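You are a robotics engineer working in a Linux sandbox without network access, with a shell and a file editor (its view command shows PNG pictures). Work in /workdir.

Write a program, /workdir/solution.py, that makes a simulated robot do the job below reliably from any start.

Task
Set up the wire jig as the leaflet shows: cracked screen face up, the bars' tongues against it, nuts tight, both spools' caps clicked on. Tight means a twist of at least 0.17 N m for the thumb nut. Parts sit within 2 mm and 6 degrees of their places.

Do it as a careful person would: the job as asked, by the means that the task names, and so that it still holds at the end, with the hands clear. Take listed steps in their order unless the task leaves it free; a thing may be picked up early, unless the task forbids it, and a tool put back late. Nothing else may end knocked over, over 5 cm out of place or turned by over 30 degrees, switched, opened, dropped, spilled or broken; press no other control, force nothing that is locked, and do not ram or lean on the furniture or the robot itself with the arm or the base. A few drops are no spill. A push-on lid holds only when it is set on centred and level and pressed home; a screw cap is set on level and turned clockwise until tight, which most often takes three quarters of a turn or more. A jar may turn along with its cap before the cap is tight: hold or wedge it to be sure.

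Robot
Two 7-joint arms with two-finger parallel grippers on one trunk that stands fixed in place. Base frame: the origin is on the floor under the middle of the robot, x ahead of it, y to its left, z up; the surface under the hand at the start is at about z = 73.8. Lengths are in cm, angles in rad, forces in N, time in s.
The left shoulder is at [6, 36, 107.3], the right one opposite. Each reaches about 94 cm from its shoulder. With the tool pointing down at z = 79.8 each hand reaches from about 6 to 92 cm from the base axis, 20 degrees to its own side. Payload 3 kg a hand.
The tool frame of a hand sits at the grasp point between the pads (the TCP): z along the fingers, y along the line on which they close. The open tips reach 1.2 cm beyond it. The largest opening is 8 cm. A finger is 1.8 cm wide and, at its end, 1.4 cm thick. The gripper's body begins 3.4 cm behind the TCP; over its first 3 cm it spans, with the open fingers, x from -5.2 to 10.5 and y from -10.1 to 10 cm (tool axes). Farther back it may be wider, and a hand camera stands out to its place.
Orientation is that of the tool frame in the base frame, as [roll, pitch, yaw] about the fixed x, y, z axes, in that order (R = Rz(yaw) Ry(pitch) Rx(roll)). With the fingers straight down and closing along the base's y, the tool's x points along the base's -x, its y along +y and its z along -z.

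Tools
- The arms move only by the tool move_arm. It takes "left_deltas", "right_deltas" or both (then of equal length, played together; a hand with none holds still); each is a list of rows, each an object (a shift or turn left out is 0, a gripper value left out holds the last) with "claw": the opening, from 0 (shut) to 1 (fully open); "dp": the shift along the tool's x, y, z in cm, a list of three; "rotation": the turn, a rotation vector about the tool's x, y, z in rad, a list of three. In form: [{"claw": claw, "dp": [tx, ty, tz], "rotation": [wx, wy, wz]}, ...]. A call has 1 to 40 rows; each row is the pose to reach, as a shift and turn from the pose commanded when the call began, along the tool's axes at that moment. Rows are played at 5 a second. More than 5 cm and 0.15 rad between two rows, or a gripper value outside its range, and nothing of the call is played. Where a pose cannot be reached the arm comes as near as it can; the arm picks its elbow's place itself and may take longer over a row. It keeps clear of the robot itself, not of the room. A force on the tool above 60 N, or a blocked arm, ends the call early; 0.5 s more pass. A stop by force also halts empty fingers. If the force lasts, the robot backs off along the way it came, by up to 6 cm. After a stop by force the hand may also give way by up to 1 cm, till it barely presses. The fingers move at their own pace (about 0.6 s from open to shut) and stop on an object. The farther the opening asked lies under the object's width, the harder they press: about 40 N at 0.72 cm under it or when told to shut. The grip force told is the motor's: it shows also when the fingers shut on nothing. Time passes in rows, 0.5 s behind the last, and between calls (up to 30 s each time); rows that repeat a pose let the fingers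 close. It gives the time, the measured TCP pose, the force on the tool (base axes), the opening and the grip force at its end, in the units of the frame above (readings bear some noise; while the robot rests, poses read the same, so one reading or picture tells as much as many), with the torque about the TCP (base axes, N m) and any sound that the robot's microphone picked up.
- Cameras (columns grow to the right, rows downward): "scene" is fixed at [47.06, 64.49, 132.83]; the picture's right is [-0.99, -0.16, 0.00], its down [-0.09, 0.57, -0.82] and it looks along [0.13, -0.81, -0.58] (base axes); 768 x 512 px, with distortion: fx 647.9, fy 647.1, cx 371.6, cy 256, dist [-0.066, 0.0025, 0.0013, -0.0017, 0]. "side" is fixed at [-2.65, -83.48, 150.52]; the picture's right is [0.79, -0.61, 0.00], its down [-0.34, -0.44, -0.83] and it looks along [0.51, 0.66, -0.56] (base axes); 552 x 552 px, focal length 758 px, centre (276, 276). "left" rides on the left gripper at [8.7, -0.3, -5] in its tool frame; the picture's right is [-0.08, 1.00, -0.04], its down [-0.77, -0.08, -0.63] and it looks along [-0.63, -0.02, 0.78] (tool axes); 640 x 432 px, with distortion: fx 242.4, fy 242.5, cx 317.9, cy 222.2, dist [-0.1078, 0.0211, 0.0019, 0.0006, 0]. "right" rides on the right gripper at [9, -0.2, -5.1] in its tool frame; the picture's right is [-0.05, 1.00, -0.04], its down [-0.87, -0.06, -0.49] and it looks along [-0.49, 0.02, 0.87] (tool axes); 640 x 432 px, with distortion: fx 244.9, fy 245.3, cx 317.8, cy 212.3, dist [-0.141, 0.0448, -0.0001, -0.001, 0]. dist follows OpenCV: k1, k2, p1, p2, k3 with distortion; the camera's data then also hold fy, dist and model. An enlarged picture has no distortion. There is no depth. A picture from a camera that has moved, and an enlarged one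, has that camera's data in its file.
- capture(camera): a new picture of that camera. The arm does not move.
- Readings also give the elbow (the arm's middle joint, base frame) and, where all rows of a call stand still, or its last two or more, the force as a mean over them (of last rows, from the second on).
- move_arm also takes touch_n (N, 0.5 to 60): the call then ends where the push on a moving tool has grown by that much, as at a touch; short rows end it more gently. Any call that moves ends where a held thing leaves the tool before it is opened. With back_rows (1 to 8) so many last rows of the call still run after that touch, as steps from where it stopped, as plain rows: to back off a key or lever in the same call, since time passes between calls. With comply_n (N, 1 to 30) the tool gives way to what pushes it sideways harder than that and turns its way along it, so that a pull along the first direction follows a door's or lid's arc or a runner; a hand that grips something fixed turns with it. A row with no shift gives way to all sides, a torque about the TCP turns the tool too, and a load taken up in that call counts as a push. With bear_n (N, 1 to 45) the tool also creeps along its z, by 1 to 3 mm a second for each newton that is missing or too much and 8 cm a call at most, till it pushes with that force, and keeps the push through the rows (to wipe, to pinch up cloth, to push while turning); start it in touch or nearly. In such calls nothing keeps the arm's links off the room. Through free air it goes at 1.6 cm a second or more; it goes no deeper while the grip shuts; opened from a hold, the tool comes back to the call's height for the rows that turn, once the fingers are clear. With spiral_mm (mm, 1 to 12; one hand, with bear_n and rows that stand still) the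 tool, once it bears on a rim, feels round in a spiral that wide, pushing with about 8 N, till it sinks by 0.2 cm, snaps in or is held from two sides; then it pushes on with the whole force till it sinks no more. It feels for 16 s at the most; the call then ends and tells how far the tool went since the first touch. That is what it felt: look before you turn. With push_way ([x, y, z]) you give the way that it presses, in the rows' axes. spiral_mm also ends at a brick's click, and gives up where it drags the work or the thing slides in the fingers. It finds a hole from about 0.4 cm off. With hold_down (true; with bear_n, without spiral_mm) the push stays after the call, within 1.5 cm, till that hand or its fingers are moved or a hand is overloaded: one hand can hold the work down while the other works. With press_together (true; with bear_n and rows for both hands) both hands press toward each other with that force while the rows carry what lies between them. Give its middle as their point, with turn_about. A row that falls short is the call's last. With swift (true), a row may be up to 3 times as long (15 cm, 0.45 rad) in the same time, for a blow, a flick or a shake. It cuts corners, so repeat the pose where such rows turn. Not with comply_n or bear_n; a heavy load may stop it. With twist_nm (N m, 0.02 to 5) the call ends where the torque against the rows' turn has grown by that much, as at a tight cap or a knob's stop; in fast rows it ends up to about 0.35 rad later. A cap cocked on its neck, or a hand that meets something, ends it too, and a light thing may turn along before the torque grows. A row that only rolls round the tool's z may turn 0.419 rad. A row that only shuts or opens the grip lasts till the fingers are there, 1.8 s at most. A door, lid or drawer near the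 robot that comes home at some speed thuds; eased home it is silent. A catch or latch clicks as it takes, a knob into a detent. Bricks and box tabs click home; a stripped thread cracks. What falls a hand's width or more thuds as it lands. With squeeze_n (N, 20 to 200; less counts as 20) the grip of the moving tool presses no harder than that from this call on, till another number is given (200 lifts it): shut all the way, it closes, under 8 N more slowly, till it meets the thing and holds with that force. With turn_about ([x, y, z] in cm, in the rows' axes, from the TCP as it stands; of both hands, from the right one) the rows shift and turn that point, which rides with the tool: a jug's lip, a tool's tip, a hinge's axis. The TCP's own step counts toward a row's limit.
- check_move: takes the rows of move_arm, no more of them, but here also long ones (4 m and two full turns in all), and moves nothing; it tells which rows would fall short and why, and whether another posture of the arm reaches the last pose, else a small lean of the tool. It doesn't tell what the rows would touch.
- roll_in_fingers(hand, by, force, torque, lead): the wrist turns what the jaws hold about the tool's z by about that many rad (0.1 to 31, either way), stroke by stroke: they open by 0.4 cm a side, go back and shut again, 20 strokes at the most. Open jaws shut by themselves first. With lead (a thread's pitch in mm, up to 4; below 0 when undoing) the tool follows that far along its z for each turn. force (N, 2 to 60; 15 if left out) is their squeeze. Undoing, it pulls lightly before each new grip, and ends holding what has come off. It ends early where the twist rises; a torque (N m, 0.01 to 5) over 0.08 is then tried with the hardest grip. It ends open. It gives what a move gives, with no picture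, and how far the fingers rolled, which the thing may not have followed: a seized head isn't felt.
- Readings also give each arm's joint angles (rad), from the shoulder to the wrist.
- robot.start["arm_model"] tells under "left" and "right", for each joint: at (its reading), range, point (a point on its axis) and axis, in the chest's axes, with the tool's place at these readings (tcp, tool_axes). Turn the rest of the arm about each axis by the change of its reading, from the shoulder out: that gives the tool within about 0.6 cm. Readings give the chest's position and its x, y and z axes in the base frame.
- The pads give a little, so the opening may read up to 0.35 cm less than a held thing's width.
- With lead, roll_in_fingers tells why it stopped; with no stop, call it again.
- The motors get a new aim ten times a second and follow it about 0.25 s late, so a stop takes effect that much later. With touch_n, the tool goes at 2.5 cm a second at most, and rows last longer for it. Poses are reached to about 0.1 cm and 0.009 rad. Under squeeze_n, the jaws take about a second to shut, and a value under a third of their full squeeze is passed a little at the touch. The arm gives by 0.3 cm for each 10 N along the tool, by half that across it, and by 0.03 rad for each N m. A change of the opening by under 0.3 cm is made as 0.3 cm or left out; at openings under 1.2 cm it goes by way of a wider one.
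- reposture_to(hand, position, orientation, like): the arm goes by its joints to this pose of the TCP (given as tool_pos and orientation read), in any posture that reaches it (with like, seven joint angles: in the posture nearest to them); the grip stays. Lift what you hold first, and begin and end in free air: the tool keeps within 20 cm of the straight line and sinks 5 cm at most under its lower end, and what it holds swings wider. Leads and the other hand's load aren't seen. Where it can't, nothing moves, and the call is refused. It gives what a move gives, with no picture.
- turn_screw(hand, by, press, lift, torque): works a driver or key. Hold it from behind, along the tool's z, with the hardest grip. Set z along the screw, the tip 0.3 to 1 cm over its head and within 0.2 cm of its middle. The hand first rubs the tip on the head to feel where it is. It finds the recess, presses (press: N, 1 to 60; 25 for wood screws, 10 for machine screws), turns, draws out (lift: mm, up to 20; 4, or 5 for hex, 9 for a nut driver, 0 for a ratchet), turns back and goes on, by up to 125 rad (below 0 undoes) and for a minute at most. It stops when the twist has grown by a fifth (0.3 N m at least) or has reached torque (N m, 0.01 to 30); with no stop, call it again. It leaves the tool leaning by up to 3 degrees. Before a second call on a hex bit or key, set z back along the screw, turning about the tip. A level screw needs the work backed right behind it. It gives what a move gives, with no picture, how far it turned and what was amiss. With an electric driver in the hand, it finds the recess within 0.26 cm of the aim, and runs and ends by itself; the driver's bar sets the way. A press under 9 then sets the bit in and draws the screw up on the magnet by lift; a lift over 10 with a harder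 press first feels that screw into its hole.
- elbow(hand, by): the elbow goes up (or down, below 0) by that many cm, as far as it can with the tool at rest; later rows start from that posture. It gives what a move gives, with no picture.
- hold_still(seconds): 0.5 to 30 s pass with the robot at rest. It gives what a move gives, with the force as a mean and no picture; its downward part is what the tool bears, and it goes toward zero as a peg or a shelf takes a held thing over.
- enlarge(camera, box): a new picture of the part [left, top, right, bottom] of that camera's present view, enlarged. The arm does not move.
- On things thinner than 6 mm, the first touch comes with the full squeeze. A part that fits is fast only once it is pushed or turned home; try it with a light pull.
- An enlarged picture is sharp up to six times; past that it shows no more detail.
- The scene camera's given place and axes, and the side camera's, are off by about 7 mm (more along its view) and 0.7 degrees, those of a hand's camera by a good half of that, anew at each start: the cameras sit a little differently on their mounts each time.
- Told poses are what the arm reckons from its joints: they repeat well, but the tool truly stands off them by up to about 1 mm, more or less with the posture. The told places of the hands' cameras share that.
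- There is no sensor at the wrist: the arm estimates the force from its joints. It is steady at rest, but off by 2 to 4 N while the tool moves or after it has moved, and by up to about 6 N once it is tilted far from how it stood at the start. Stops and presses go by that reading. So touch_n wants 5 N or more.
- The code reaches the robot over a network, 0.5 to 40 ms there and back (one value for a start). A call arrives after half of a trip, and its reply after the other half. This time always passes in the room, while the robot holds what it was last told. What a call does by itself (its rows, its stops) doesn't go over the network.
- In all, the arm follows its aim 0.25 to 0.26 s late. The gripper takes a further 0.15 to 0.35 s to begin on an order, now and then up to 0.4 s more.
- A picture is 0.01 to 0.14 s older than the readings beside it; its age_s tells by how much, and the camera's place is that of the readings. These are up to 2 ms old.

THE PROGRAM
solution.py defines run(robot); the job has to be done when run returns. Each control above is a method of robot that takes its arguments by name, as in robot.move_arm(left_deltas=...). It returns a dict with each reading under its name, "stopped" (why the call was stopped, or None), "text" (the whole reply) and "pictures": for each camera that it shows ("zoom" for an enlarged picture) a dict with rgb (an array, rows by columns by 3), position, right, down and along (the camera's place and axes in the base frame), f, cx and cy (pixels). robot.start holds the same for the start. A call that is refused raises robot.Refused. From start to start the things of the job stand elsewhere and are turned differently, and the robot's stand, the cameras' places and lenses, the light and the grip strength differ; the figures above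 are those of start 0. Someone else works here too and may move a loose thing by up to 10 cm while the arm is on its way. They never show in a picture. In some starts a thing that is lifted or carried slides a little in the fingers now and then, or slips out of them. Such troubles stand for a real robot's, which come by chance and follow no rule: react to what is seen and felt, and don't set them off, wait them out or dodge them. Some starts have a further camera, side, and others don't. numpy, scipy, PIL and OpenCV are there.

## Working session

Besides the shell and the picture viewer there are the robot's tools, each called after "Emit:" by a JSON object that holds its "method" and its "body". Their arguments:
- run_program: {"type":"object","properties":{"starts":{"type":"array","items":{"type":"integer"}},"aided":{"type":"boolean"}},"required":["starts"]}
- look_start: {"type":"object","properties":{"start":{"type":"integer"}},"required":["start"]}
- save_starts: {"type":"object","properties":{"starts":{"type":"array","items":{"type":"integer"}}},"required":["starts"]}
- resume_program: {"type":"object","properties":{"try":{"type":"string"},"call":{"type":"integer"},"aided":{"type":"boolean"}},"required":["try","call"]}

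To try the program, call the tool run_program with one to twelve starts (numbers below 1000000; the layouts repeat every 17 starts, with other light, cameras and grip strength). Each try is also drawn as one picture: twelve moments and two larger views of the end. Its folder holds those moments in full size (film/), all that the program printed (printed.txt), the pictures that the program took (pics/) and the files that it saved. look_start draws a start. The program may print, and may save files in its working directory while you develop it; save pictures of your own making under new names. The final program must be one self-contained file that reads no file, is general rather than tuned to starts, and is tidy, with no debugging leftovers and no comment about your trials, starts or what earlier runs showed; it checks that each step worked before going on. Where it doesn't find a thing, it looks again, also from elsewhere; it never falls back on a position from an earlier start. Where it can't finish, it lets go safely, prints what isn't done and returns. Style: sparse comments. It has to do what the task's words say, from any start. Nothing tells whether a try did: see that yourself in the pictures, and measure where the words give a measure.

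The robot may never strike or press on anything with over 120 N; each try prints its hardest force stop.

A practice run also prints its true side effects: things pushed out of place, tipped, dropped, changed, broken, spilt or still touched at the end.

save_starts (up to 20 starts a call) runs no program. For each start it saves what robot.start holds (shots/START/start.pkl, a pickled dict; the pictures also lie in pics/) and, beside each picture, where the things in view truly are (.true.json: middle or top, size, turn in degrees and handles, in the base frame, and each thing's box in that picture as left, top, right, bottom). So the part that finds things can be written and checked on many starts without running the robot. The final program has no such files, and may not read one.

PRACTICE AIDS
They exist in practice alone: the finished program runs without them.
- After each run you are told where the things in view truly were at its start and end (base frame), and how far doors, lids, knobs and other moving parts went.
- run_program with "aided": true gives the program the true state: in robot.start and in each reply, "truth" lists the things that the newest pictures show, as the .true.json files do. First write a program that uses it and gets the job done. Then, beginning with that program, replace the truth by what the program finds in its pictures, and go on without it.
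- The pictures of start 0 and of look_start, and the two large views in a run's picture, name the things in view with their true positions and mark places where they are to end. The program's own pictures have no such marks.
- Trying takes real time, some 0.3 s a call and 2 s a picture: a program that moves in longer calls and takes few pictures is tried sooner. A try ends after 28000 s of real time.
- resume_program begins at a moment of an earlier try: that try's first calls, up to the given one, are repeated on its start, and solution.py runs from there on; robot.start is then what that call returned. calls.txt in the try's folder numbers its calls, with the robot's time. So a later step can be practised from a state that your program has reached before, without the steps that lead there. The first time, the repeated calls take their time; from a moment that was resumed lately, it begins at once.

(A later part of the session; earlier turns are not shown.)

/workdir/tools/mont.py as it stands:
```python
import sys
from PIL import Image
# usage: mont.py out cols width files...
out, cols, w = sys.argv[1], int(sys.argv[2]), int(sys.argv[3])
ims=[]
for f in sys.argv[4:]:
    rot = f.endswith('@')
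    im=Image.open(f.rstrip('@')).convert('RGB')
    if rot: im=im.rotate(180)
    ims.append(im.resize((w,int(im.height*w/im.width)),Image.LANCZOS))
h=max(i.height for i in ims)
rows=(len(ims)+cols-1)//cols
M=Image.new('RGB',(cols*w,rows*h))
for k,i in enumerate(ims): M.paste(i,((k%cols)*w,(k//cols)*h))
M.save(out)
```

View /workdir/tmp/a.png

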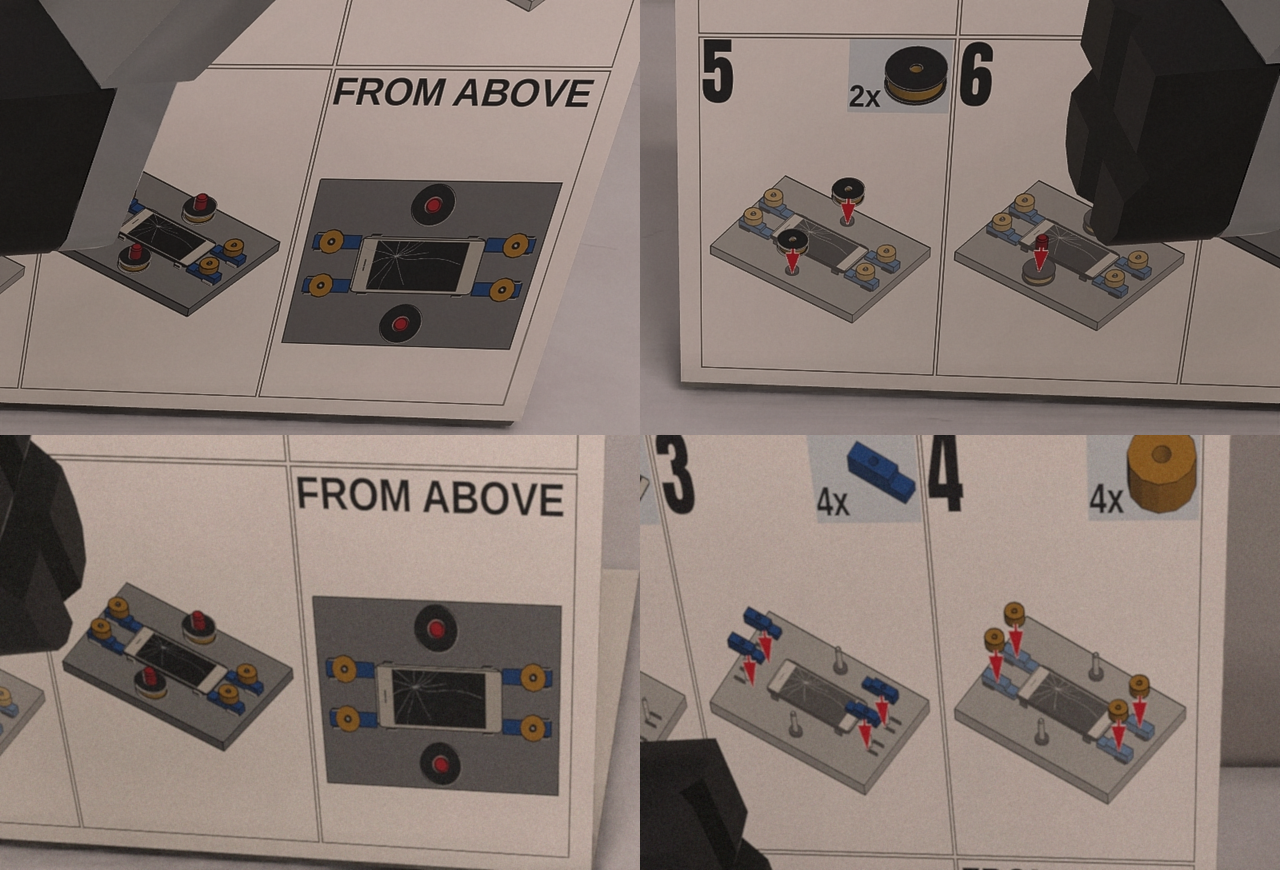

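View /workdir/tmp/b.png

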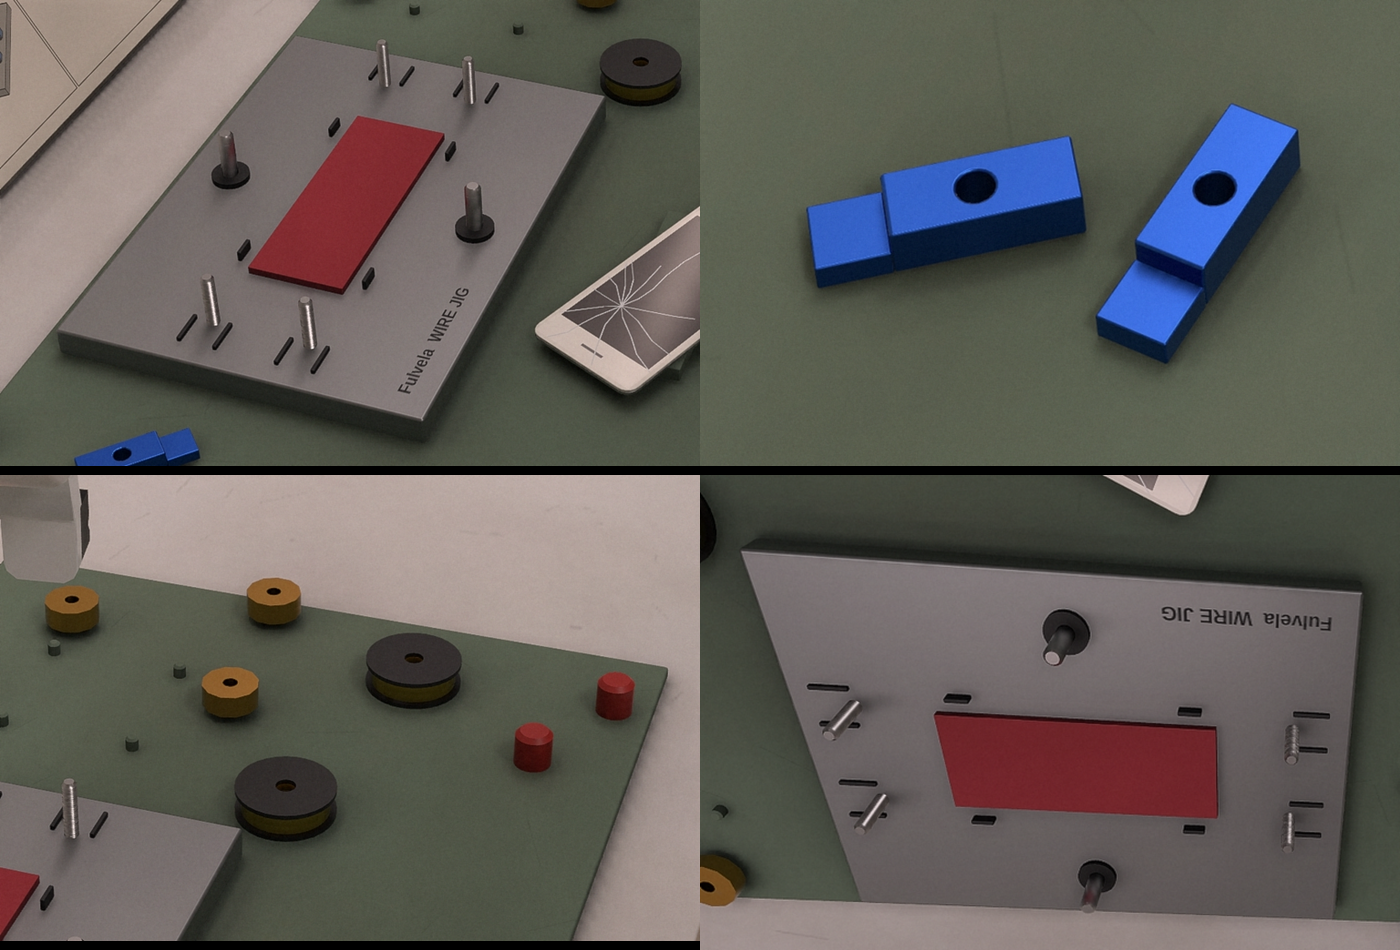

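```bash
cd /workdir; python3 tools/mont.py tmp/a.png 3 640 $(for i in 1 2 3 4 5 6 7 8 9; do echo shots/$i/pics/000_scene.png; done); python3 tools/mont.py tmp/b.png 3 640 $(for i in 10 11 12 13 14 15 16 0; do echo shots/$i/pics/000_scene.png; done); cat > tools/truths.py <<'EOF'
import json,glob,pickle,sys
import numpy as np
def things(i):
    out={}
    for f in glob.glob(f'/workdir/shots/{i}/pics/*.true.json'):
        for t in json.load(open(f))['things']:
            out[(t['name'],tuple(t.get('centre',t.get('top',[]))))]=t
    return sorted(out.values(),key=lambda t:t['name'])
if __name__=='__main__':
  for i in range(17):
    s=pickle.load(open(f'shots/{i}/start.pkl','rb'))
    print('---',i,list(s['pictures']),s['left_tool_pos'],s['right_tool_pos'])
    last=None;line=''
    for t in things(i):
        if t['name']!=last: line+=f"\n {t['name']} {t['size']} z{t['foot_top_z']}:"
        last=t['name']
        line+=f" ({t['centre'][0]:.0f},{t['centre'][1]:.0f}|{t['yaw']:.0f}"+(f" T{t['tilt']}" if t.get('tilt') else '')+")"
    print(line[1:])
EOF
python3 tools/truths.py
```

```text
--- 0 ['scene', 'right', 'left', 'side'] [59.18, 10.17, 104.6] [56.02, -31.13, 107.02]
 clamp bar [4.6, 1.4, 1.0] z[73.8, 75.6]: (82,13|-179 T10) (74,13|36) (65,20|-156) (61,20|-107)
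 cracked screen [5.7, 12.1, 0.3] z[75.1, 75.3]: (54,1|-33)
 jig board [60.5, 31.2, 1.3] z[73.8, 75.1]: (63,-1|-99)
 spindle cap [1.6, 1.6, 1.6] z[74.4, 75.9]: (48,-21|-31) (45,-25|158)
 spray cap [2.2, 2.2, 2.9] z[73.8, 76.6]: (64,-52|26)
 thumb nut [2.4, 2.4, 1.4] z[74.4, 75.7]: (74,-22|-139) (69,-28|-37) (61,-22|-10) (61,-30|-59)
 wire jig plate [23.0, 16.8, 4.0] z[74.4, 78.3]: (69,-2|-99)
 wire spool [4.1, 4.1, 1.3] z[74.4, 75.6]: (58,-16|-37) (54,-26|82)
--- 1 ['scene', 'right', 'left', 'side'] [63.4, 21.45, 105.69] [52.26, -28.84, 106.86]
 clamp bar [4.6, 1.4, 1.0] z[75.2, 76.2]: (87,13|-51) (79,20|171) (73,18|98) (70,25|-99)
 cracked screen [5.7, 12.2, 0.3] z[75.9, 76.2]: (61,2|2)
 jig board [60.8, 31.4, 1.3] z[74.6, 75.9]: (70,1|-99)
 spindle cap [1.6, 1.6, 1.6] z[75.2, 76.8]: (60,-7|-154) (58,-16|35)
 spray bottle [3.1, 3.1, 10.3] z[74.6, 85.0]: (62,46|-174)
 thumb nut [2.5, 2.5, 1.4] z[75.2, 76.6]: (81,-17|80) (80,-22|16) (73,-16|32) (72,-24|68)
 wire jig plate [23.1, 16.9, 4.0] z[75.2, 79.2]: (76,0|-99)
 wire spool [4.1, 4.1, 1.3] z[75.2, 76.5]: (63,-14|167) (58,-20|27)
--- 2 ['scene', 'right', 'left', 'side'] [49.02, 24.12, 106.82] [56.76, -19.17, 109.56]
 clamp bar [4.7, 1.4, 1.0] z[74.7, 75.7]: (64,31|-33) (62,28|-10) (55,26|-6) (51,28|-106)
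 cracked screen [5.8, 12.4, 0.3] z[75.4, 75.7]: (47,11|-166)
 jig board [61.9, 31.9, 1.3] z[74.1, 75.4]: (56,11|-88)
 spindle cap [1.6, 1.6, 1.6] z[74.7, 76.3]: (43,0|112) (51,-13|-117)
 spray can [6.3, 6.3, 23.6] z[74.1, 97.7]: (58,-33|137)
 thumb nut [2.5, 2.5, 1.4] z[74.7, 76.1]: (66,-6|41) (66,-14|178) (62,-5|-45) (60,-10|75)
 wire jig plate [23.6, 17.2, 4.0] z[74.7, 78.8]: (63,11|-88)
 wire spool [4.2, 4.2, 1.3] z[74.7, 76.0]: (54,-8|104) (51,-18|61)
--- 3 ['scene', 'right', 'left', 'side'] [47.84, 21.01, 100.02] [64.65, -19.11, 100.73]
 clamp bar [4.4, 1.3, 0.9] z[75.2, 76.1]: (73,34|161) (64,26|93) (60,27|56) (50,22|-17)
 cracked screen [5.4, 11.6, 0.3] z[75.8, 76.1]: (49,10|166)
 jig board [57.9, 29.9, 1.2] z[74.6, 75.8]: (58,10|-92)
 spindle cap [1.5, 1.5, 1.5] z[75.2, 76.7]: (44,-1|30) (40,-14|-99)
 spray bottle [3.0, 3.0, 9.8] z[74.6, 84.4]: (53,-33|157)
 swab tube [2.2, 2.2, 9.5] z[74.6, 84.1]: (76,-37|-132)
 thumb nut [2.3, 2.3, 1.3] z[75.2, 76.5]: (65,-4|41) (69,-11|-50) (60,-6|-122) (62,-17|24)
 wire spool [3.9, 3.9, 1.2] z[75.2, 76.4]: (52,-4|-23) (54,-12|79)
--- 4 ['scene', 'right', 'left', 'side'] [52.25, 13.83, 106.93] [47.33, -25.6, 105.81]
 clamp bar [4.6, 1.4, 1.0] z[75.2, 76.2]: (80,8|-47) (73,11|-7) (68,10|78) (61,12|-54)
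 cracked screen [5.7, 12.1, 0.3] z[75.9, 76.2]: (57,-5|-157)
 jig board [60.7, 31.3, 1.3] z[74.7, 75.9]: (66,-6|-98)
 spindle cap [1.6, 1.6, 1.6] z[75.2, 76.8]: (50,-11|-143) (50,-21|71)
 spray can [6.3, 6.3, 23.6] z[74.7, 98.3]: (75,33|170)
 thumb nut [2.4, 2.4, 1.4] z[75.2, 76.6]: (76,-24|-138) (76,-33|147) (66,-21|-151) (65,-31|16)
 wire jig plate [23.1, 16.8, 4.0] z[75.2, 79.2]: (72,-7|-98)
 wire spool [4.1, 4.1, 1.3] z[75.2, 76.5]: (59,-15|143) (60,-28|94)
--- 5 ['scene', 'right', 'left', 'side'] [64.61, 0.42, 104.83] [36.61, -38.19, 101.51]
 clamp bar [4.6, 1.4, 1.0] z[74.0, 76.1]: (76,5|23 T14) (66,7|-8) (61,10|82) (54,5|165)
 cracked screen [5.6, 12.0, 0.3] z[75.3, 75.6]: (47,-9|165)
 jig board [60.0, 31.0, 1.3] z[74.0, 75.3]: (56,-10|-101)
 spindle cap [1.5, 1.5, 1.5] z[74.6, 76.1]: (39,-25|77) (35,-34|87)
 spray cap [2.0, 2.0, 2.6] z[74.0, 76.6]: (55,-62|95)
 thumb nut [2.4, 2.4, 1.4] z[74.6, 75.9]: (62,-25|-115) (59,-31|-162) (57,-26|55) (56,-38|-120)
 wire jig plate [22.8, 16.6, 3.9] z[74.6, 78.5]: (62,-11|-101)
 wire spool [4.1, 4.1, 1.3] z[74.6, 75.8]: (49,-23|-151) (46,-36|16)
--- 6 ['scene', 'right', 'left', 'side'] [48.26, 23.55, 105.24] [59.14, -23.6, 104.41]
 clamp bar [4.6, 1.4, 1.0] z[75.0, 76.0]: (84,31|167) (77,27|33) (72,29|-70) (65,30|172)
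 cracked screen [5.7, 12.1, 0.3] z[75.7, 76.0]: (62,11|158)
 jig board [60.6, 31.3, 1.3] z[74.4, 75.7]: (72,10|-90)
 spindle cap [1.6, 1.6, 1.6] z[75.0, 76.6]: (65,-2|20) (58,-16|-118)
 spray cap [2.1, 2.1, 2.7] z[74.4, 77.1]: (79,-40|63)
 thumb nut [2.4, 2.4, 1.4] z[75.0, 76.4]: (81,-4|-156) (83,-10|49) (74,-6|-75) (74,-16|-5)
 wire jig plate [23.1, 16.8, 4.0] z[75.0, 79.0]: (78,10|-90)
 wire spool [4.1, 4.1, 1.3] z[75.0, 76.3]: (70,-7|-113) (67,-15|-62)
--- 7 ['scene', 'right', 'left', 'side'] [63.03, 15.65, 99.81] [51.12, -40.39, 105.42]
 clamp bar [4.5, 1.3, 1.0] z[75.2, 76.2]: (88,8|97) (79,10|-172) (73,10|-106) (64,4|-136)
 cotton bud pot [7.4, 7.4, 9.5] z[74.6, 84.1]: (52,-56|-17)
 cracked screen [5.5, 11.8, 0.3] z[75.9, 76.2]: (60,-8|168)
 jig board [59.1, 30.5, 1.2] z[74.6, 75.9]: (69,-9|-100)
 spindle cap [1.5, 1.5, 1.5] z[75.2, 76.7]: (51,-28|170) (51,-34|54)
 thumb nut [2.4, 2.4, 1.3] z[75.2, 76.6]: (79,-30|-28) (74,-32|-118) (72,-25|32) (70,-36|12)
 wire jig plate [22.5, 16.4, 3.9] z[75.2, 79.1]: (75,-10|-100)
 wire spool [4.0, 4.0, 1.2] z[75.2, 76.5]: (59,-20|-94) (62,-35|-99)
--- 8 ['scene', 'right', 'left', 'side'] [58.39, 18.7, 103.09] [46.82, -29.16, 109.87]
 clamp bar [4.7, 1.4, 1.0] z[75.4, 76.4]: (77,20|126) (72,23|161) (69,19|-40) (62,22|-16)
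 cotton bud pot [7.4, 7.4, 9.5] z[74.8, 84.3]: (68,-46|125)
 cracked screen [5.7, 12.2, 0.3] z[76.1, 76.4]: (59,2|19)
 jig board [61.0, 31.5, 1.3] z[74.8, 76.1]: (68,2|-88)
 spindle cap [1.6, 1.6, 1.6] z[75.4, 77.0]: (60,-8|118) (55,-25|104)
 thumb nut [2.5, 2.5, 1.4] z[75.4, 76.8]: (79,-12|-8) (80,-22|-171) (71,-15|162) (74,-26|-129)
 wire jig plate [23.2, 16.9, 4.0] z[75.4, 79.4]: (74,2|-88)
 wire spool [4.1, 4.1, 1.3] z[75.4, 76.7]: (66,-15|-60) (70,-24|-91)
--- 9 ['scene', 'right', 'left', 'side'] [47.59, 19.65, 108.14] [60.78, -30.25, 103.93]
 clamp bar [4.4, 1.3, 0.9] z[73.8, 74.7]: (83,20|-75) (78,16|-22) (70,16|14) (69,22|101)
 cracked screen [5.4, 11.6, 0.3] z[74.4, 74.7]: (63,2|-8)
 solvent bottle [6.0, 6.0, 14.3] z[73.2, 87.5]: (77,-40|62)
 spindle cap [1.5, 1.5, 1.5] z[73.8, 75.3]: (60,-12|70) (61,-25|-80)
 spray can [6.3, 6.3, 23.6] z[73.2, 96.8]: (62,-47|155)
 spray cap [2.0, 2.0, 2.7] z[73.2, 75.9]: (74,-48|121)
 thumb nut [2.3, 2.3, 1.3] z[73.8, 75.1]: (78,-15|33) (82,-19|-153) (71,-16|-170) (73,-26|147)
 wire spool [3.9, 3.9, 1.2] z[73.8, 75.0]: (65,-13|-85) (64,-22|-175)
--- 10 ['scene', 'right', 'left', 'side'] [40.72, 5.65, 106.56] [48.52, -40.96, 100.81]
 clamp bar [4.6, 1.4, 1.0] z[75.1, 76.1]: (77,12|-105) (71,12|-90) (62,12|-161) (62,7|177)
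 cracked screen [5.7, 12.1, 0.3] z[75.8, 76.1]: (52,-5|-7)
 spindle cap [1.6, 1.6, 1.6] z[75.1, 76.7]: (52,-22|-4) (46,-26|36)
 spray bottle [2.8, 2.8, 9.2] z[74.6, 83.7]: (56,-48|106)
 spray cap [1.9, 1.9, 2.5] z[74.6, 77.1]: (67,-57|61)
 swab tube [2.4, 2.4, 9.4] z[74.6, 84.0]: (77,-53|-85)
 thumb nut [2.4, 2.4, 1.4] z[75.1, 76.5]: (74,-22|-16) (71,-36|134) (64,-28|-118) (63,-33|140)
 wire spool [4.1, 4.1, 1.3] z[75.1, 76.4]: (58,-22|-46) (56,-32|67)
--- 11 ['scene', 'right', 'left', 'side'] [47.08, 32.62, 103.15] [65.06, -17.02, 99.41]
 clamp bar [4.6, 1.4, 1.0] z[75.0, 76.0]: (71,41|8) (68,40|126) (58,36|-108) (50,40|165)
 cotton bud pot [7.4, 7.4, 9.5] z[74.4, 83.9]: (60,-28|88)
 cracked screen [5.7, 12.1, 0.3] z[75.7, 76.0]: (50,20|-6)
 spindle cap [1.6, 1.6, 1.6] z[75.0, 76.5]: (48,4|-87) (52,-6|-108)
 spray bottle [3.0, 3.0, 9.9] z[74.4, 84.3]: (84,-21|-58)
 spray cap [2.1, 2.1, 2.7] z[74.4, 77.1]: (76,-29|120)
 thumb nut [2.4, 2.4, 1.4] z[75.0, 76.4]: (74,6|21) (75,-2|-38) (66,2|-25) (69,-3|-66)
 wire spool [4.1, 4.1, 1.3] z[75.0, 76.3]: (56,4|144) (60,-3|100)
--- 12 ['scene', 'right', 'left', 'side'] [40.9, 3.63, 106.26] [36.91, -37.06, 106.18]
 clamp bar [4.5, 1.3, 1.0] z[74.3, 75.2]: (69,4|-77) (64,7|78) (60,6|-119) (56,10|100)
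 cracked screen [5.5, 11.8, 0.3] z[74.9, 75.2]: (48,-11|160)
 jig board [59.2, 30.6, 1.2] z[73.7, 74.9]: (57,-12|-97)
 spindle cap [1.5, 1.5, 1.5] z[74.3, 75.8]: (45,-21|156) (40,-32|143)
 spray bottle [3.2, 3.2, 10.7] z[73.7, 84.3]: (66,-57|-94)
 thumb nut [2.4, 2.4, 1.3] z[74.3, 75.6]: (68,-28|-5) (63,-36|-94) (55,-29|-51) (58,-39|25)
 wire jig plate [22.5, 16.4, 3.9] z[74.2, 78.1]: (63,-12|-97)
 wire spool [4.0, 4.0, 1.2] z[74.3, 75.5]: (47,-26|82) (53,-34|56)
--- 13 ['scene', 'right', 'left', 'side'] [53.02, 18.59, 101.73] [54.59, -34.04, 107.21]
 clamp bar [4.6, 1.3, 1.0] z[74.6, 75.6]: (82,18|123) (74,18|-63) (68,20|99) (63,13|-148)
 cotton bud pot [7.4, 7.4, 9.5] z[74.0, 83.5]: (71,-47|-24)
 cracked screen [5.6, 11.9, 0.3] z[75.3, 75.6]: (62,-0|3)
 jig board [59.6, 30.8, 1.2] z[74.0, 75.3]: (71,-1|-90)
 spindle cap [1.5, 1.5, 1.5] z[74.6, 76.1]: (57,-19|149) (57,-26|-144)
 spray bottle [2.8, 2.8, 9.4] z[74.0, 83.4]: (59,-43|-171)
 thumb nut [2.4, 2.4, 1.3] z[74.6, 76.0]: (85,-15|-141) (85,-25|-127) (71,-16|98) (72,-27|-37)
 wire spool [4.0, 4.0, 1.2] z[74.6, 75.9]: (61,-15|-173) (64,-26|62)
--- 14 ['scene', 'right', 'left', 'side'] [56.67, 15.19, 100.09] [49.19, -29.73, 107.2]
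 clamp bar [4.6, 1.4, 1.0] z[73.4, 75.3]: (90,20|-147 T11) (75,19|-54) (72,14|-178) (68,21|80)
 cracked screen [5.7, 12.1, 0.3] z[74.7, 75.0]: (64,-2|0)
 jig board [60.5, 31.2, 1.3] z[73.4, 74.7]: (74,-1|-90)
 solvent bottle [6.0, 6.0, 14.3] z[73.4, 87.8]: (63,-46|143)
 spindle cap [1.6, 1.6, 1.6] z[74.0, 75.6]: (60,-12|-43) (61,-23|94)
 thumb nut [2.4, 2.4, 1.4] z[74.0, 75.4]: (86,-17|-4) (84,-21|24) (78,-16|117) (77,-23|-133)
 wire jig plate [23.0, 16.8, 4.0] z[74.0, 78.0]: (80,-1|-90)
 wire spool [4.1, 4.1, 1.3] z[74.0, 75.3]: (71,-17|75) (68,-25|-161)
--- 15 ['scene', 'right', 'left', 'side'] [55.33, 26.99, 106.83] [47.2, -21.36, 98.84]
 clamp bar [4.6, 1.3, 1.0] z[74.5, 75.5]: (79,34|154) (74,31|49) (68,31|56) (61,36|-116)
 cracked screen [5.6, 12.0, 0.3] z[75.2, 75.5]: (62,13|20)
 jig board [59.8, 30.8, 1.3] z[73.9, 75.2]: (71,13|-83)
 solvent bottle [6.0, 6.0, 14.3] z[73.9, 88.3]: (76,-30|26)
 spindle cap [1.5, 1.5, 1.5] z[74.5, 76.1]: (58,1|-159) (60,-15|167)
 thumb nut [2.4, 2.4, 1.3] z[74.5, 75.9]: (80,-2|-111) (82,-14|152) (77,-2|-15) (79,-7|149)
 wire jig plate [22.7, 16.6, 3.9] z[74.5, 78.4]: (77,14|-83)
 wire spool [4.0, 4.0, 1.3] z[74.5, 75.8]: (70,-2|56) (72,-12|-145)
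--- 16 ['scene', 'right', 'left', 'side'] [62.23, 18.86, 107.86] [46.12, -32.0, 108.59]
 clamp bar [4.6, 1.4, 1.0] z[74.7, 75.7]: (73,23|-81) (66,22|167) (64,18|-77) (55,15|96)
 cotton bud pot [7.4, 7.4, 9.5] z[74.1, 83.6]: (46,-40|45)
 cracked screen [5.6, 12.0, 0.3] z[75.4, 75.7]: (52,1|0)
 jig board [60.0, 31.0, 1.3] z[74.1, 75.4]: (61,2|-92)
 spindle cap [1.5, 1.5, 1.5] z[74.7, 76.3]: (53,-7|141) (45,-22|90)
 thumb nut [2.4, 2.4, 1.4] z[74.7, 76.1]: (74,-18|84) (74,-28|21) (64,-18|-16) (63,-22|-100)
 wire jig plate [22.8, 16.6, 3.9] z[74.7, 78.6]: (67,1|-92)
 wire spool [4.1, 4.1, 1.3] z[74.7, 76.0]: (52,-18|15) (53,-24|72)
```

View /workdir/tmp/a.png

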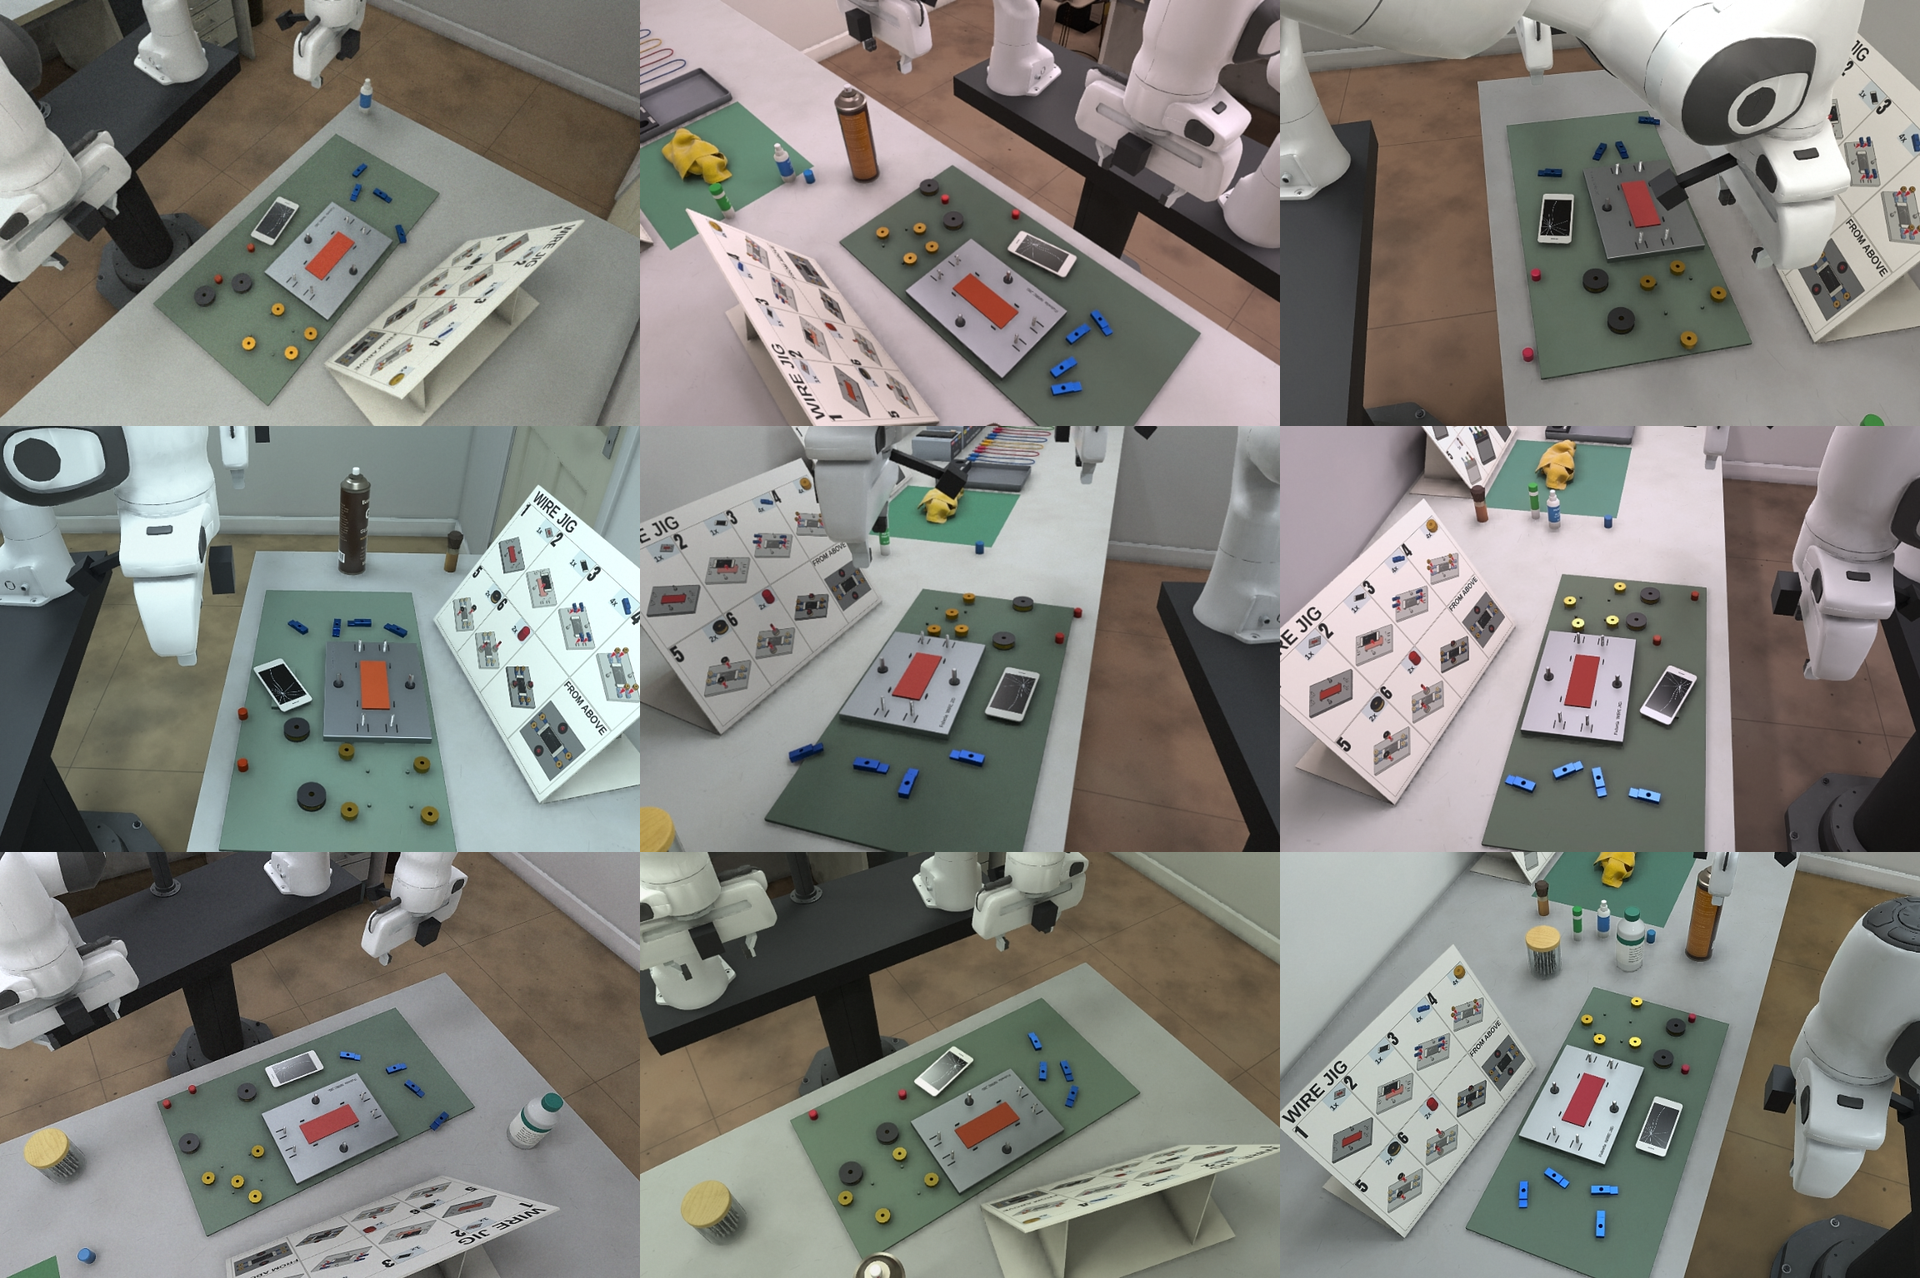

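View /workdir/tmp/b.png

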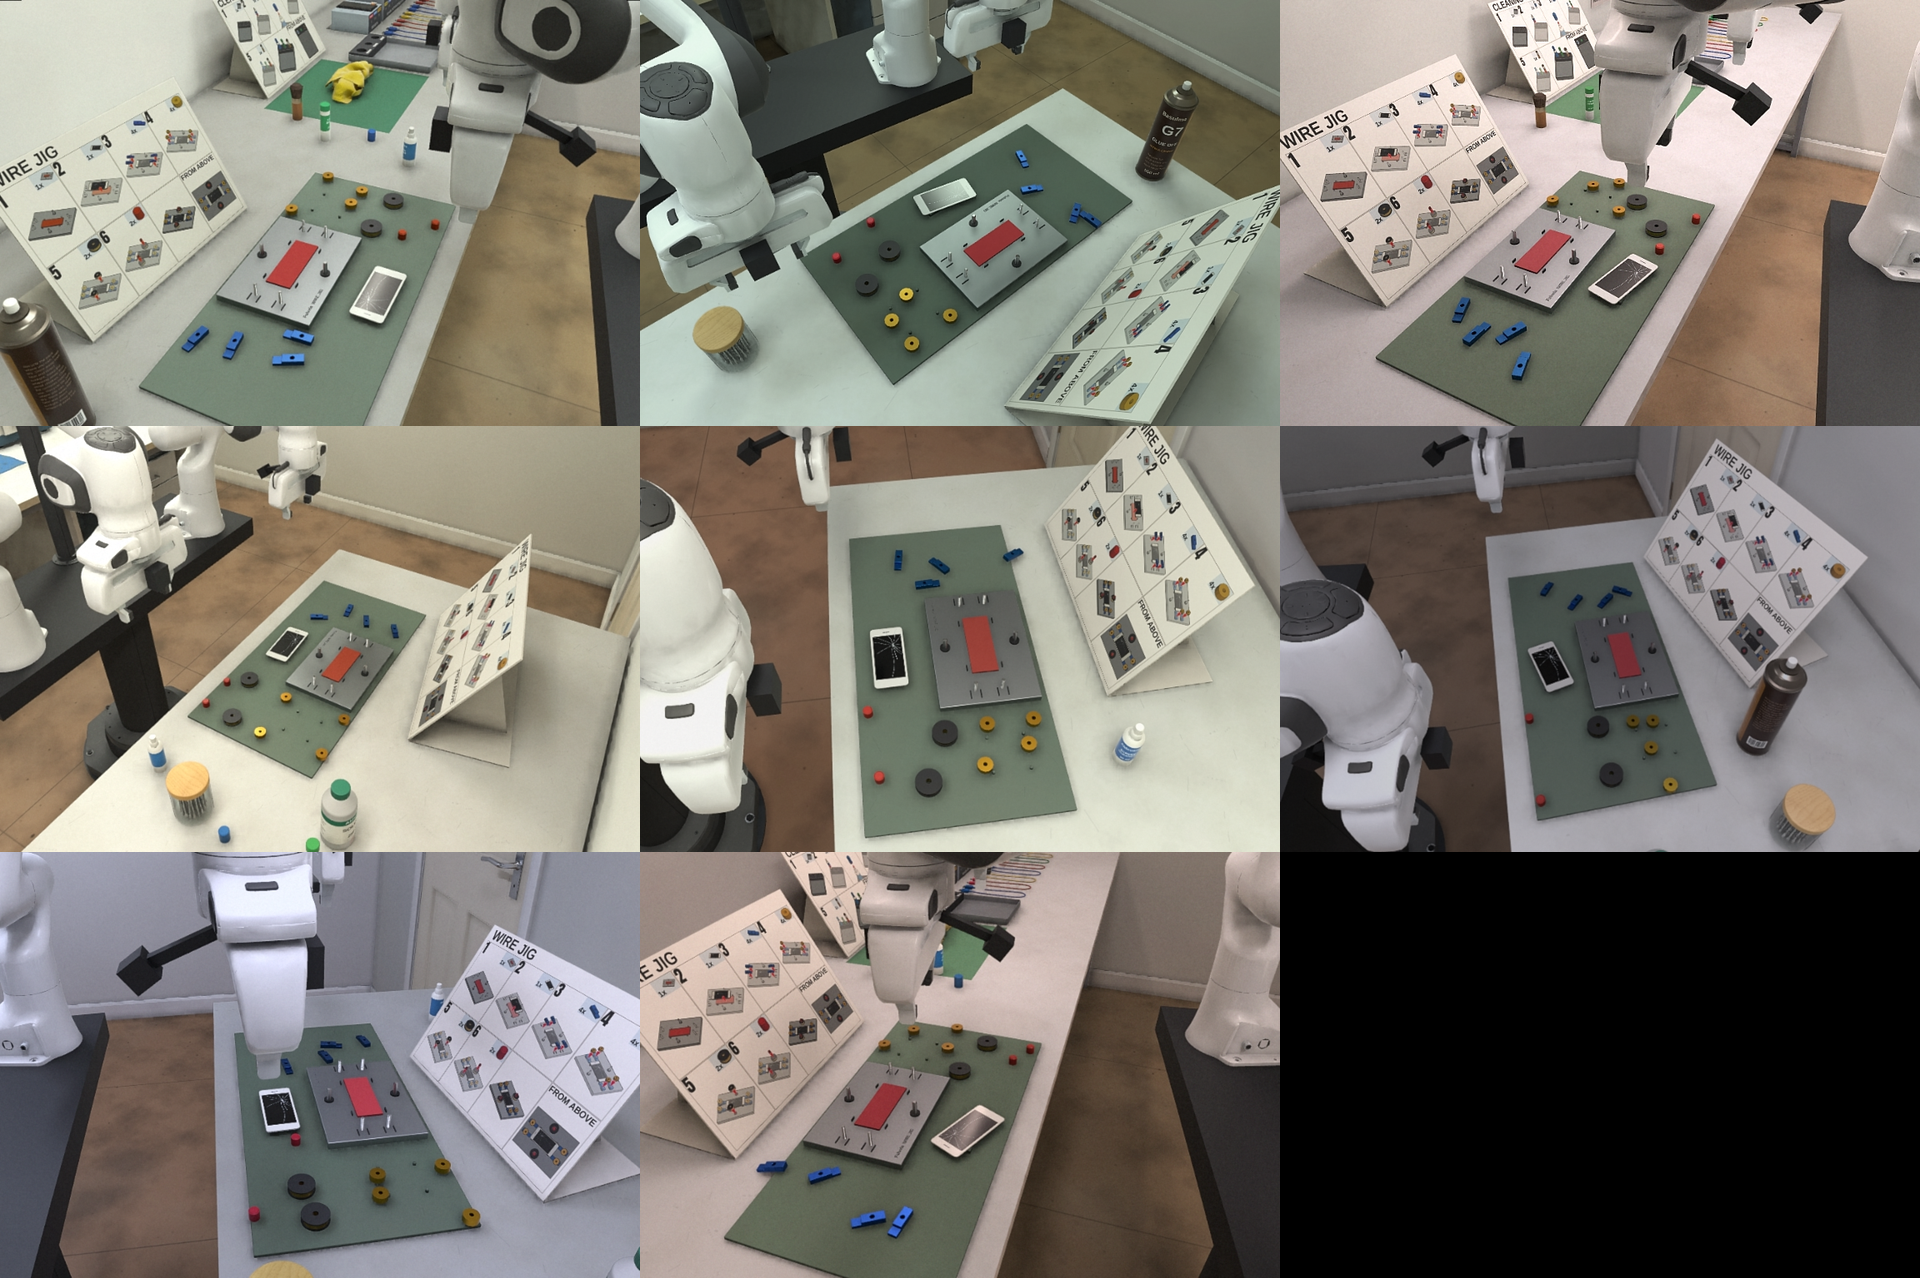

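Emit:
{"method": "save_starts", "body": {"starts": [17,31,34,48,1014,50014,123456,999999]}}

```text
shots/17: start.pkl, pics/000_scene.true.json, pics/000_right.true.json, pics/000_left.true.json, pics/000_side.true.json
shots/31: start.pkl, pics/000_scene.true.json, pics/000_right.true.json, pics/000_left.true.json, pics/000_side.true.json
shots/34: start.pkl, pics/000_scene.true.json, pics/000_right.true.json, pics/000_left.true.json, pics/000_side.true.json
shots/48: start.pkl, pics/000_scene.true.json, pics/000_right.true.json, pics/000_left.true.json, pics/000_side.true.json
shots/1014: start.pkl, pics/000_scene.true.json, pics/000_right.true.json, pics/000_left.true.json, pics/000_side.true.json
shots/50014: start.pkl, pics/000_scene.true.json, pics/000_right.true.json, pics/000_left.true.json, pics/000_side.true.json
shots/123456: start.pkl, pics/000_scene.true.json, pics/000_right.true.json, pics/000_left.true.json, pics/000_side.true.json
shots/999999: start.pkl, pics/000_scene.true.json, pics/000_right.true.json, pics/000_left.true.json, pics/000_side.true.json
```

```bash
cd /workdir; cat > tmp/t.py <<'EOF'
import sys; sys.path.insert(0,'tools')
from truths import *
for i in [0,17,34,14,31,48,1014,50014,123456,999999]:
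    s=pickle.load(open(f'shots/{i}/start.pkl','rb'))
    print('---',i,i%17,list(s['pictures']),s['left_tool_pos'],s['right_tool_pos'])
    print(' '.join(f"{t['name'].split()[-1]}{t['centre']}{t['yaw']:.0f}/{t['size'][0]}" for t in things(i) if t['name'] in('wire jig plate','cracked screen','spindle cap')))
from scipy.spatial.transform import Rotation as Ro
for i in list(range(17))+[17,34]:
    s=pickle.load(open(f'shots/{i}/start.pkl','rb'))
    o=''
    for h in ['left','right']:
        R=Ro.from_euler('xyz',s[h+'_orientation']).as_matrix(); p=s['pictures'][h]
        o+=f" | {np.round(R.T@(p['position']-np.array(s[h+'_tool_pos'])),1)} {np.round(R.T@p['along'],2)} f{p['f']:.0f} {p['rgb'].shape[:2]}"
    print(i,o)
EOF
python3 tmp/t.py; python3 -c "import cv2,scipy,numpy;print(cv2.__version__,scipy.__version__,numpy.__version__)"; pip list 2>/dev/null | head -30
```

```text
--- 0 0 ['scene', 'right', 'left', 'side'] [59.18, 10.17, 104.6] [56.02, -31.13, 107.02]
screen[54.0, 0.6, 75.2]-33/5.7 cap[48.4, -20.6, 75.2]-31/1.6 cap[45.2, -25.0, 75.2]158/1.6 plate[69.2, -2.4, 76.4]-99/23.0
--- 17 0 ['scene', 'right', 'left', 'side'] [59.89, 11.35, 109.06] [45.3, -25.59, 105.1]
screen[54.0, 0.6, 75.2]-33/5.7 cap[48.4, -20.6, 75.2]-31/1.6 cap[45.2, -25.0, 75.2]158/1.6 plate[69.2, -2.4, 76.4]-99/23.0
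--- 34 0 ['scene', 'right', 'left', 'side'] [52.38, 15.6, 107.26] [51.45, -30.07, 106.23]
screen[54.0, 0.6, 75.2]-33/5.7 cap[48.4, -20.6, 75.2]-31/1.6 cap[45.2, -25.0, 75.2]158/1.6 plate[69.2, -2.4, 76.4]-99/23.0
--- 14 14 ['scene', 'right', 'left', 'side'] [56.67, 15.19, 100.09] [49.19, -29.73, 107.2]
screen[63.9, -1.5, 74.9]0/5.7 cap[59.7, -11.6, 74.8]-43/1.6 cap[60.6, -23.0, 74.8]94/1.6 plate[79.7, -1.4, 76.0]-90/23.0
--- 31 14 ['scene', 'right', 'left', 'side'] [54.34, 11.69, 104.55] [55.45, -32.13, 102.31]
screen[63.9, -1.5, 74.9]0/5.7 cap[59.7, -11.6, 74.8]-43/1.6 cap[60.6, -23.0, 74.8]94/1.6 plate[79.7, -1.4, 76.0]-90/23.0
--- 48 14 ['scene', 'right', 'left', 'side'] [55.25, 18.47, 104.12] [55.21, -30.0, 101.81]
screen[63.9, -1.5, 74.9]0/5.7 cap[59.7, -11.6, 74.8]-43/1.6 cap[60.6, -23.0, 74.8]94/1.6 plate[79.7, -1.4, 76.0]-90/23.0
--- 1014 11 ['scene', 'right', 'left', 'side'] [42.59, 32.16, 108.77] [58.58, -14.62, 101.06]
screen[50.2, 19.5, 75.8]-6/5.7 cap[48.0, 3.6, 75.8]-87/1.6 cap[52.2, -5.7, 75.8]-108/1.6
--- 50014 0 ['scene', 'right', 'left', 'side'] [64.83, 14.88, 99.69] [55.96, -35.36, 106.48]
screen[54.0, 0.6, 75.2]-33/5.7 cap[48.4, -20.6, 75.2]-31/1.6 cap[45.2, -25.0, 75.2]158/1.6 plate[69.2, -2.4, 76.4]-99/23.0
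--- 123456 2 ['scene', 'right', 'left', 'side'] [59.1, 30.55, 108.64] [58.36, -17.71, 102.15]
screen[46.9, 10.6, 75.6]-166/5.8 cap[43.2, 0.1, 75.5]112/1.6 cap[51.0, -13.2, 75.5]-117/1.6
--- 999999 8 ['scene', 'right', 'left', 'side'] [49.18, 16.58, 100.8] [48.93, -30.87, 104.1]
screen[59.0, 1.6, 76.2]19/5.7 cap[59.9, -8.3, 76.2]118/1.6 cap[55.4, -25.0, 76.2]104/1.6 plate[74.4, 1.9, 77.4]-88/23.2
0  | [ 8.7 -0.2 -5. ] [-0.63 -0.02  0.78] f242 (432, 640) | [ 8.9 -0.3 -5.1] [-0.49  0.02  0.87] f245 (432, 640)
1  | [ 9.1  0.2 -4.8] [-0.5  -0.02  0.86] f244 (432, 640) | [ 9.3  0.2 -5. ] [-0.53  0.02  0.85] f265 (432, 640)
2  | [ 9.  -0.1 -4.7] [-0.51  0.06  0.86] f243 (432, 640) | [ 8.5  0.2 -4.7] [-0.5  -0.04  0.87] f245 (432, 640)
3  | [ 8.7  0.2 -5. ] [-0.6  -0.04  0.8 ] f232 (432, 640) | [ 9.4 -0.2 -5.1] [-0.52 -0.04  0.85] f246 (432, 640)
4  | [ 9.4  0.7 -5. ] [-0.53 -0.02  0.85] f288 (432, 640) | [ 8.4 -0.5 -4.8] [-0.63 -0.01  0.78] f229 (432, 640)
5  | [ 9.2  0.3 -5.2] [-0.62 -0.05  0.79] f318 (432, 640) | [ 8.6  0.2 -5.1] [-0.57 -0.03  0.82] f290 (432, 640)
6  | [ 8.4  0.1 -4.6] [-0.59 -0.05  0.8 ] f237 (432, 640) | [ 8.4  0.3 -4.7] [-0.5  -0.04  0.86] f253 (432, 640)
7  | [ 9.3 -0.6 -4.6] [-0.59  0.05  0.81] f264 (432, 640) | [ 8.7  0.1 -4.8] [-0.52  0.03  0.86] f299 (432, 640)
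8  | [ 9.5  0.4 -4.9] [-0.52  0.04  0.85] f247 (432, 640) | [ 9.2 -0.4 -4.7] [-0.51 -0.    0.86] f239 (432, 640)
9  | [ 8.9 -0.1 -4.5] [-0.54  0.03  0.84] f252 (432, 640) | [ 9.4  0.2 -5. ] [-0.62 -0.02  0.78] f220 (432, 640)
10  | [ 9.2  0.6 -5. ] [-0.5   0.04  0.87] f256 (432, 640) | [ 9.4 -0.3 -5. ] [-0.55  0.07  0.83] f230 (432, 640)
11  | [ 9.4 -0.4 -5. ] [-0.51 -0.04  0.86] f275 (432, 640) | [ 8.7 -0.6 -5. ] [-0.51 -0.05  0.86] f266 (432, 640)
12  | [ 9.  -0.  -4.8] [-0.58 -0.03  0.81] f236 (432, 640) | [ 8.8 -0.1 -4.5] [-0.61  0.04  0.79] f272 (432, 640)
13  | [ 9.4  0.3 -5.1] [-0.53  0.03  0.85] f266 (432, 640) | [ 8.5 -0.6 -4.8] [-0.49 -0.06  0.87] f279 (432, 640)
14  | [ 9.1 -0.5 -4.6] [-0.54  0.01  0.84] f292 (432, 640) | [ 9.  -0.5 -5. ] [-0.54 -0.02  0.84] f311 (432, 640)
15  | [ 8.7 -0.4 -4.9] [-0.52 -0.    0.86] f223 (432, 640) | [ 8.5 -0.4 -4.8] [-0.55  0.04  0.83] f245 (432, 640)
16  | [ 8.6 -0.2 -5.1] [-0.59 -0.04  0.81] f289 (432, 640) | [ 9.  -0.4 -5. ] [-0.59  0.    0.81] f234 (432, 640)
17  | [ 8.7  0.3 -4.6] [-0.57 -0.01  0.82] f256 (432, 640) | [ 8.3 -0.2 -4.5] [-0.61 -0.03  0.79] f259 (432, 640)
34  | [ 8.9  0.6 -4.7] [-0.51  0.03  0.86] f265 (432, 640) | [ 9.1  0.4 -5.2] [-0.61  0.07  0.79] f243 (432, 640)
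4.12.0 1.16.1 2.3.5
```

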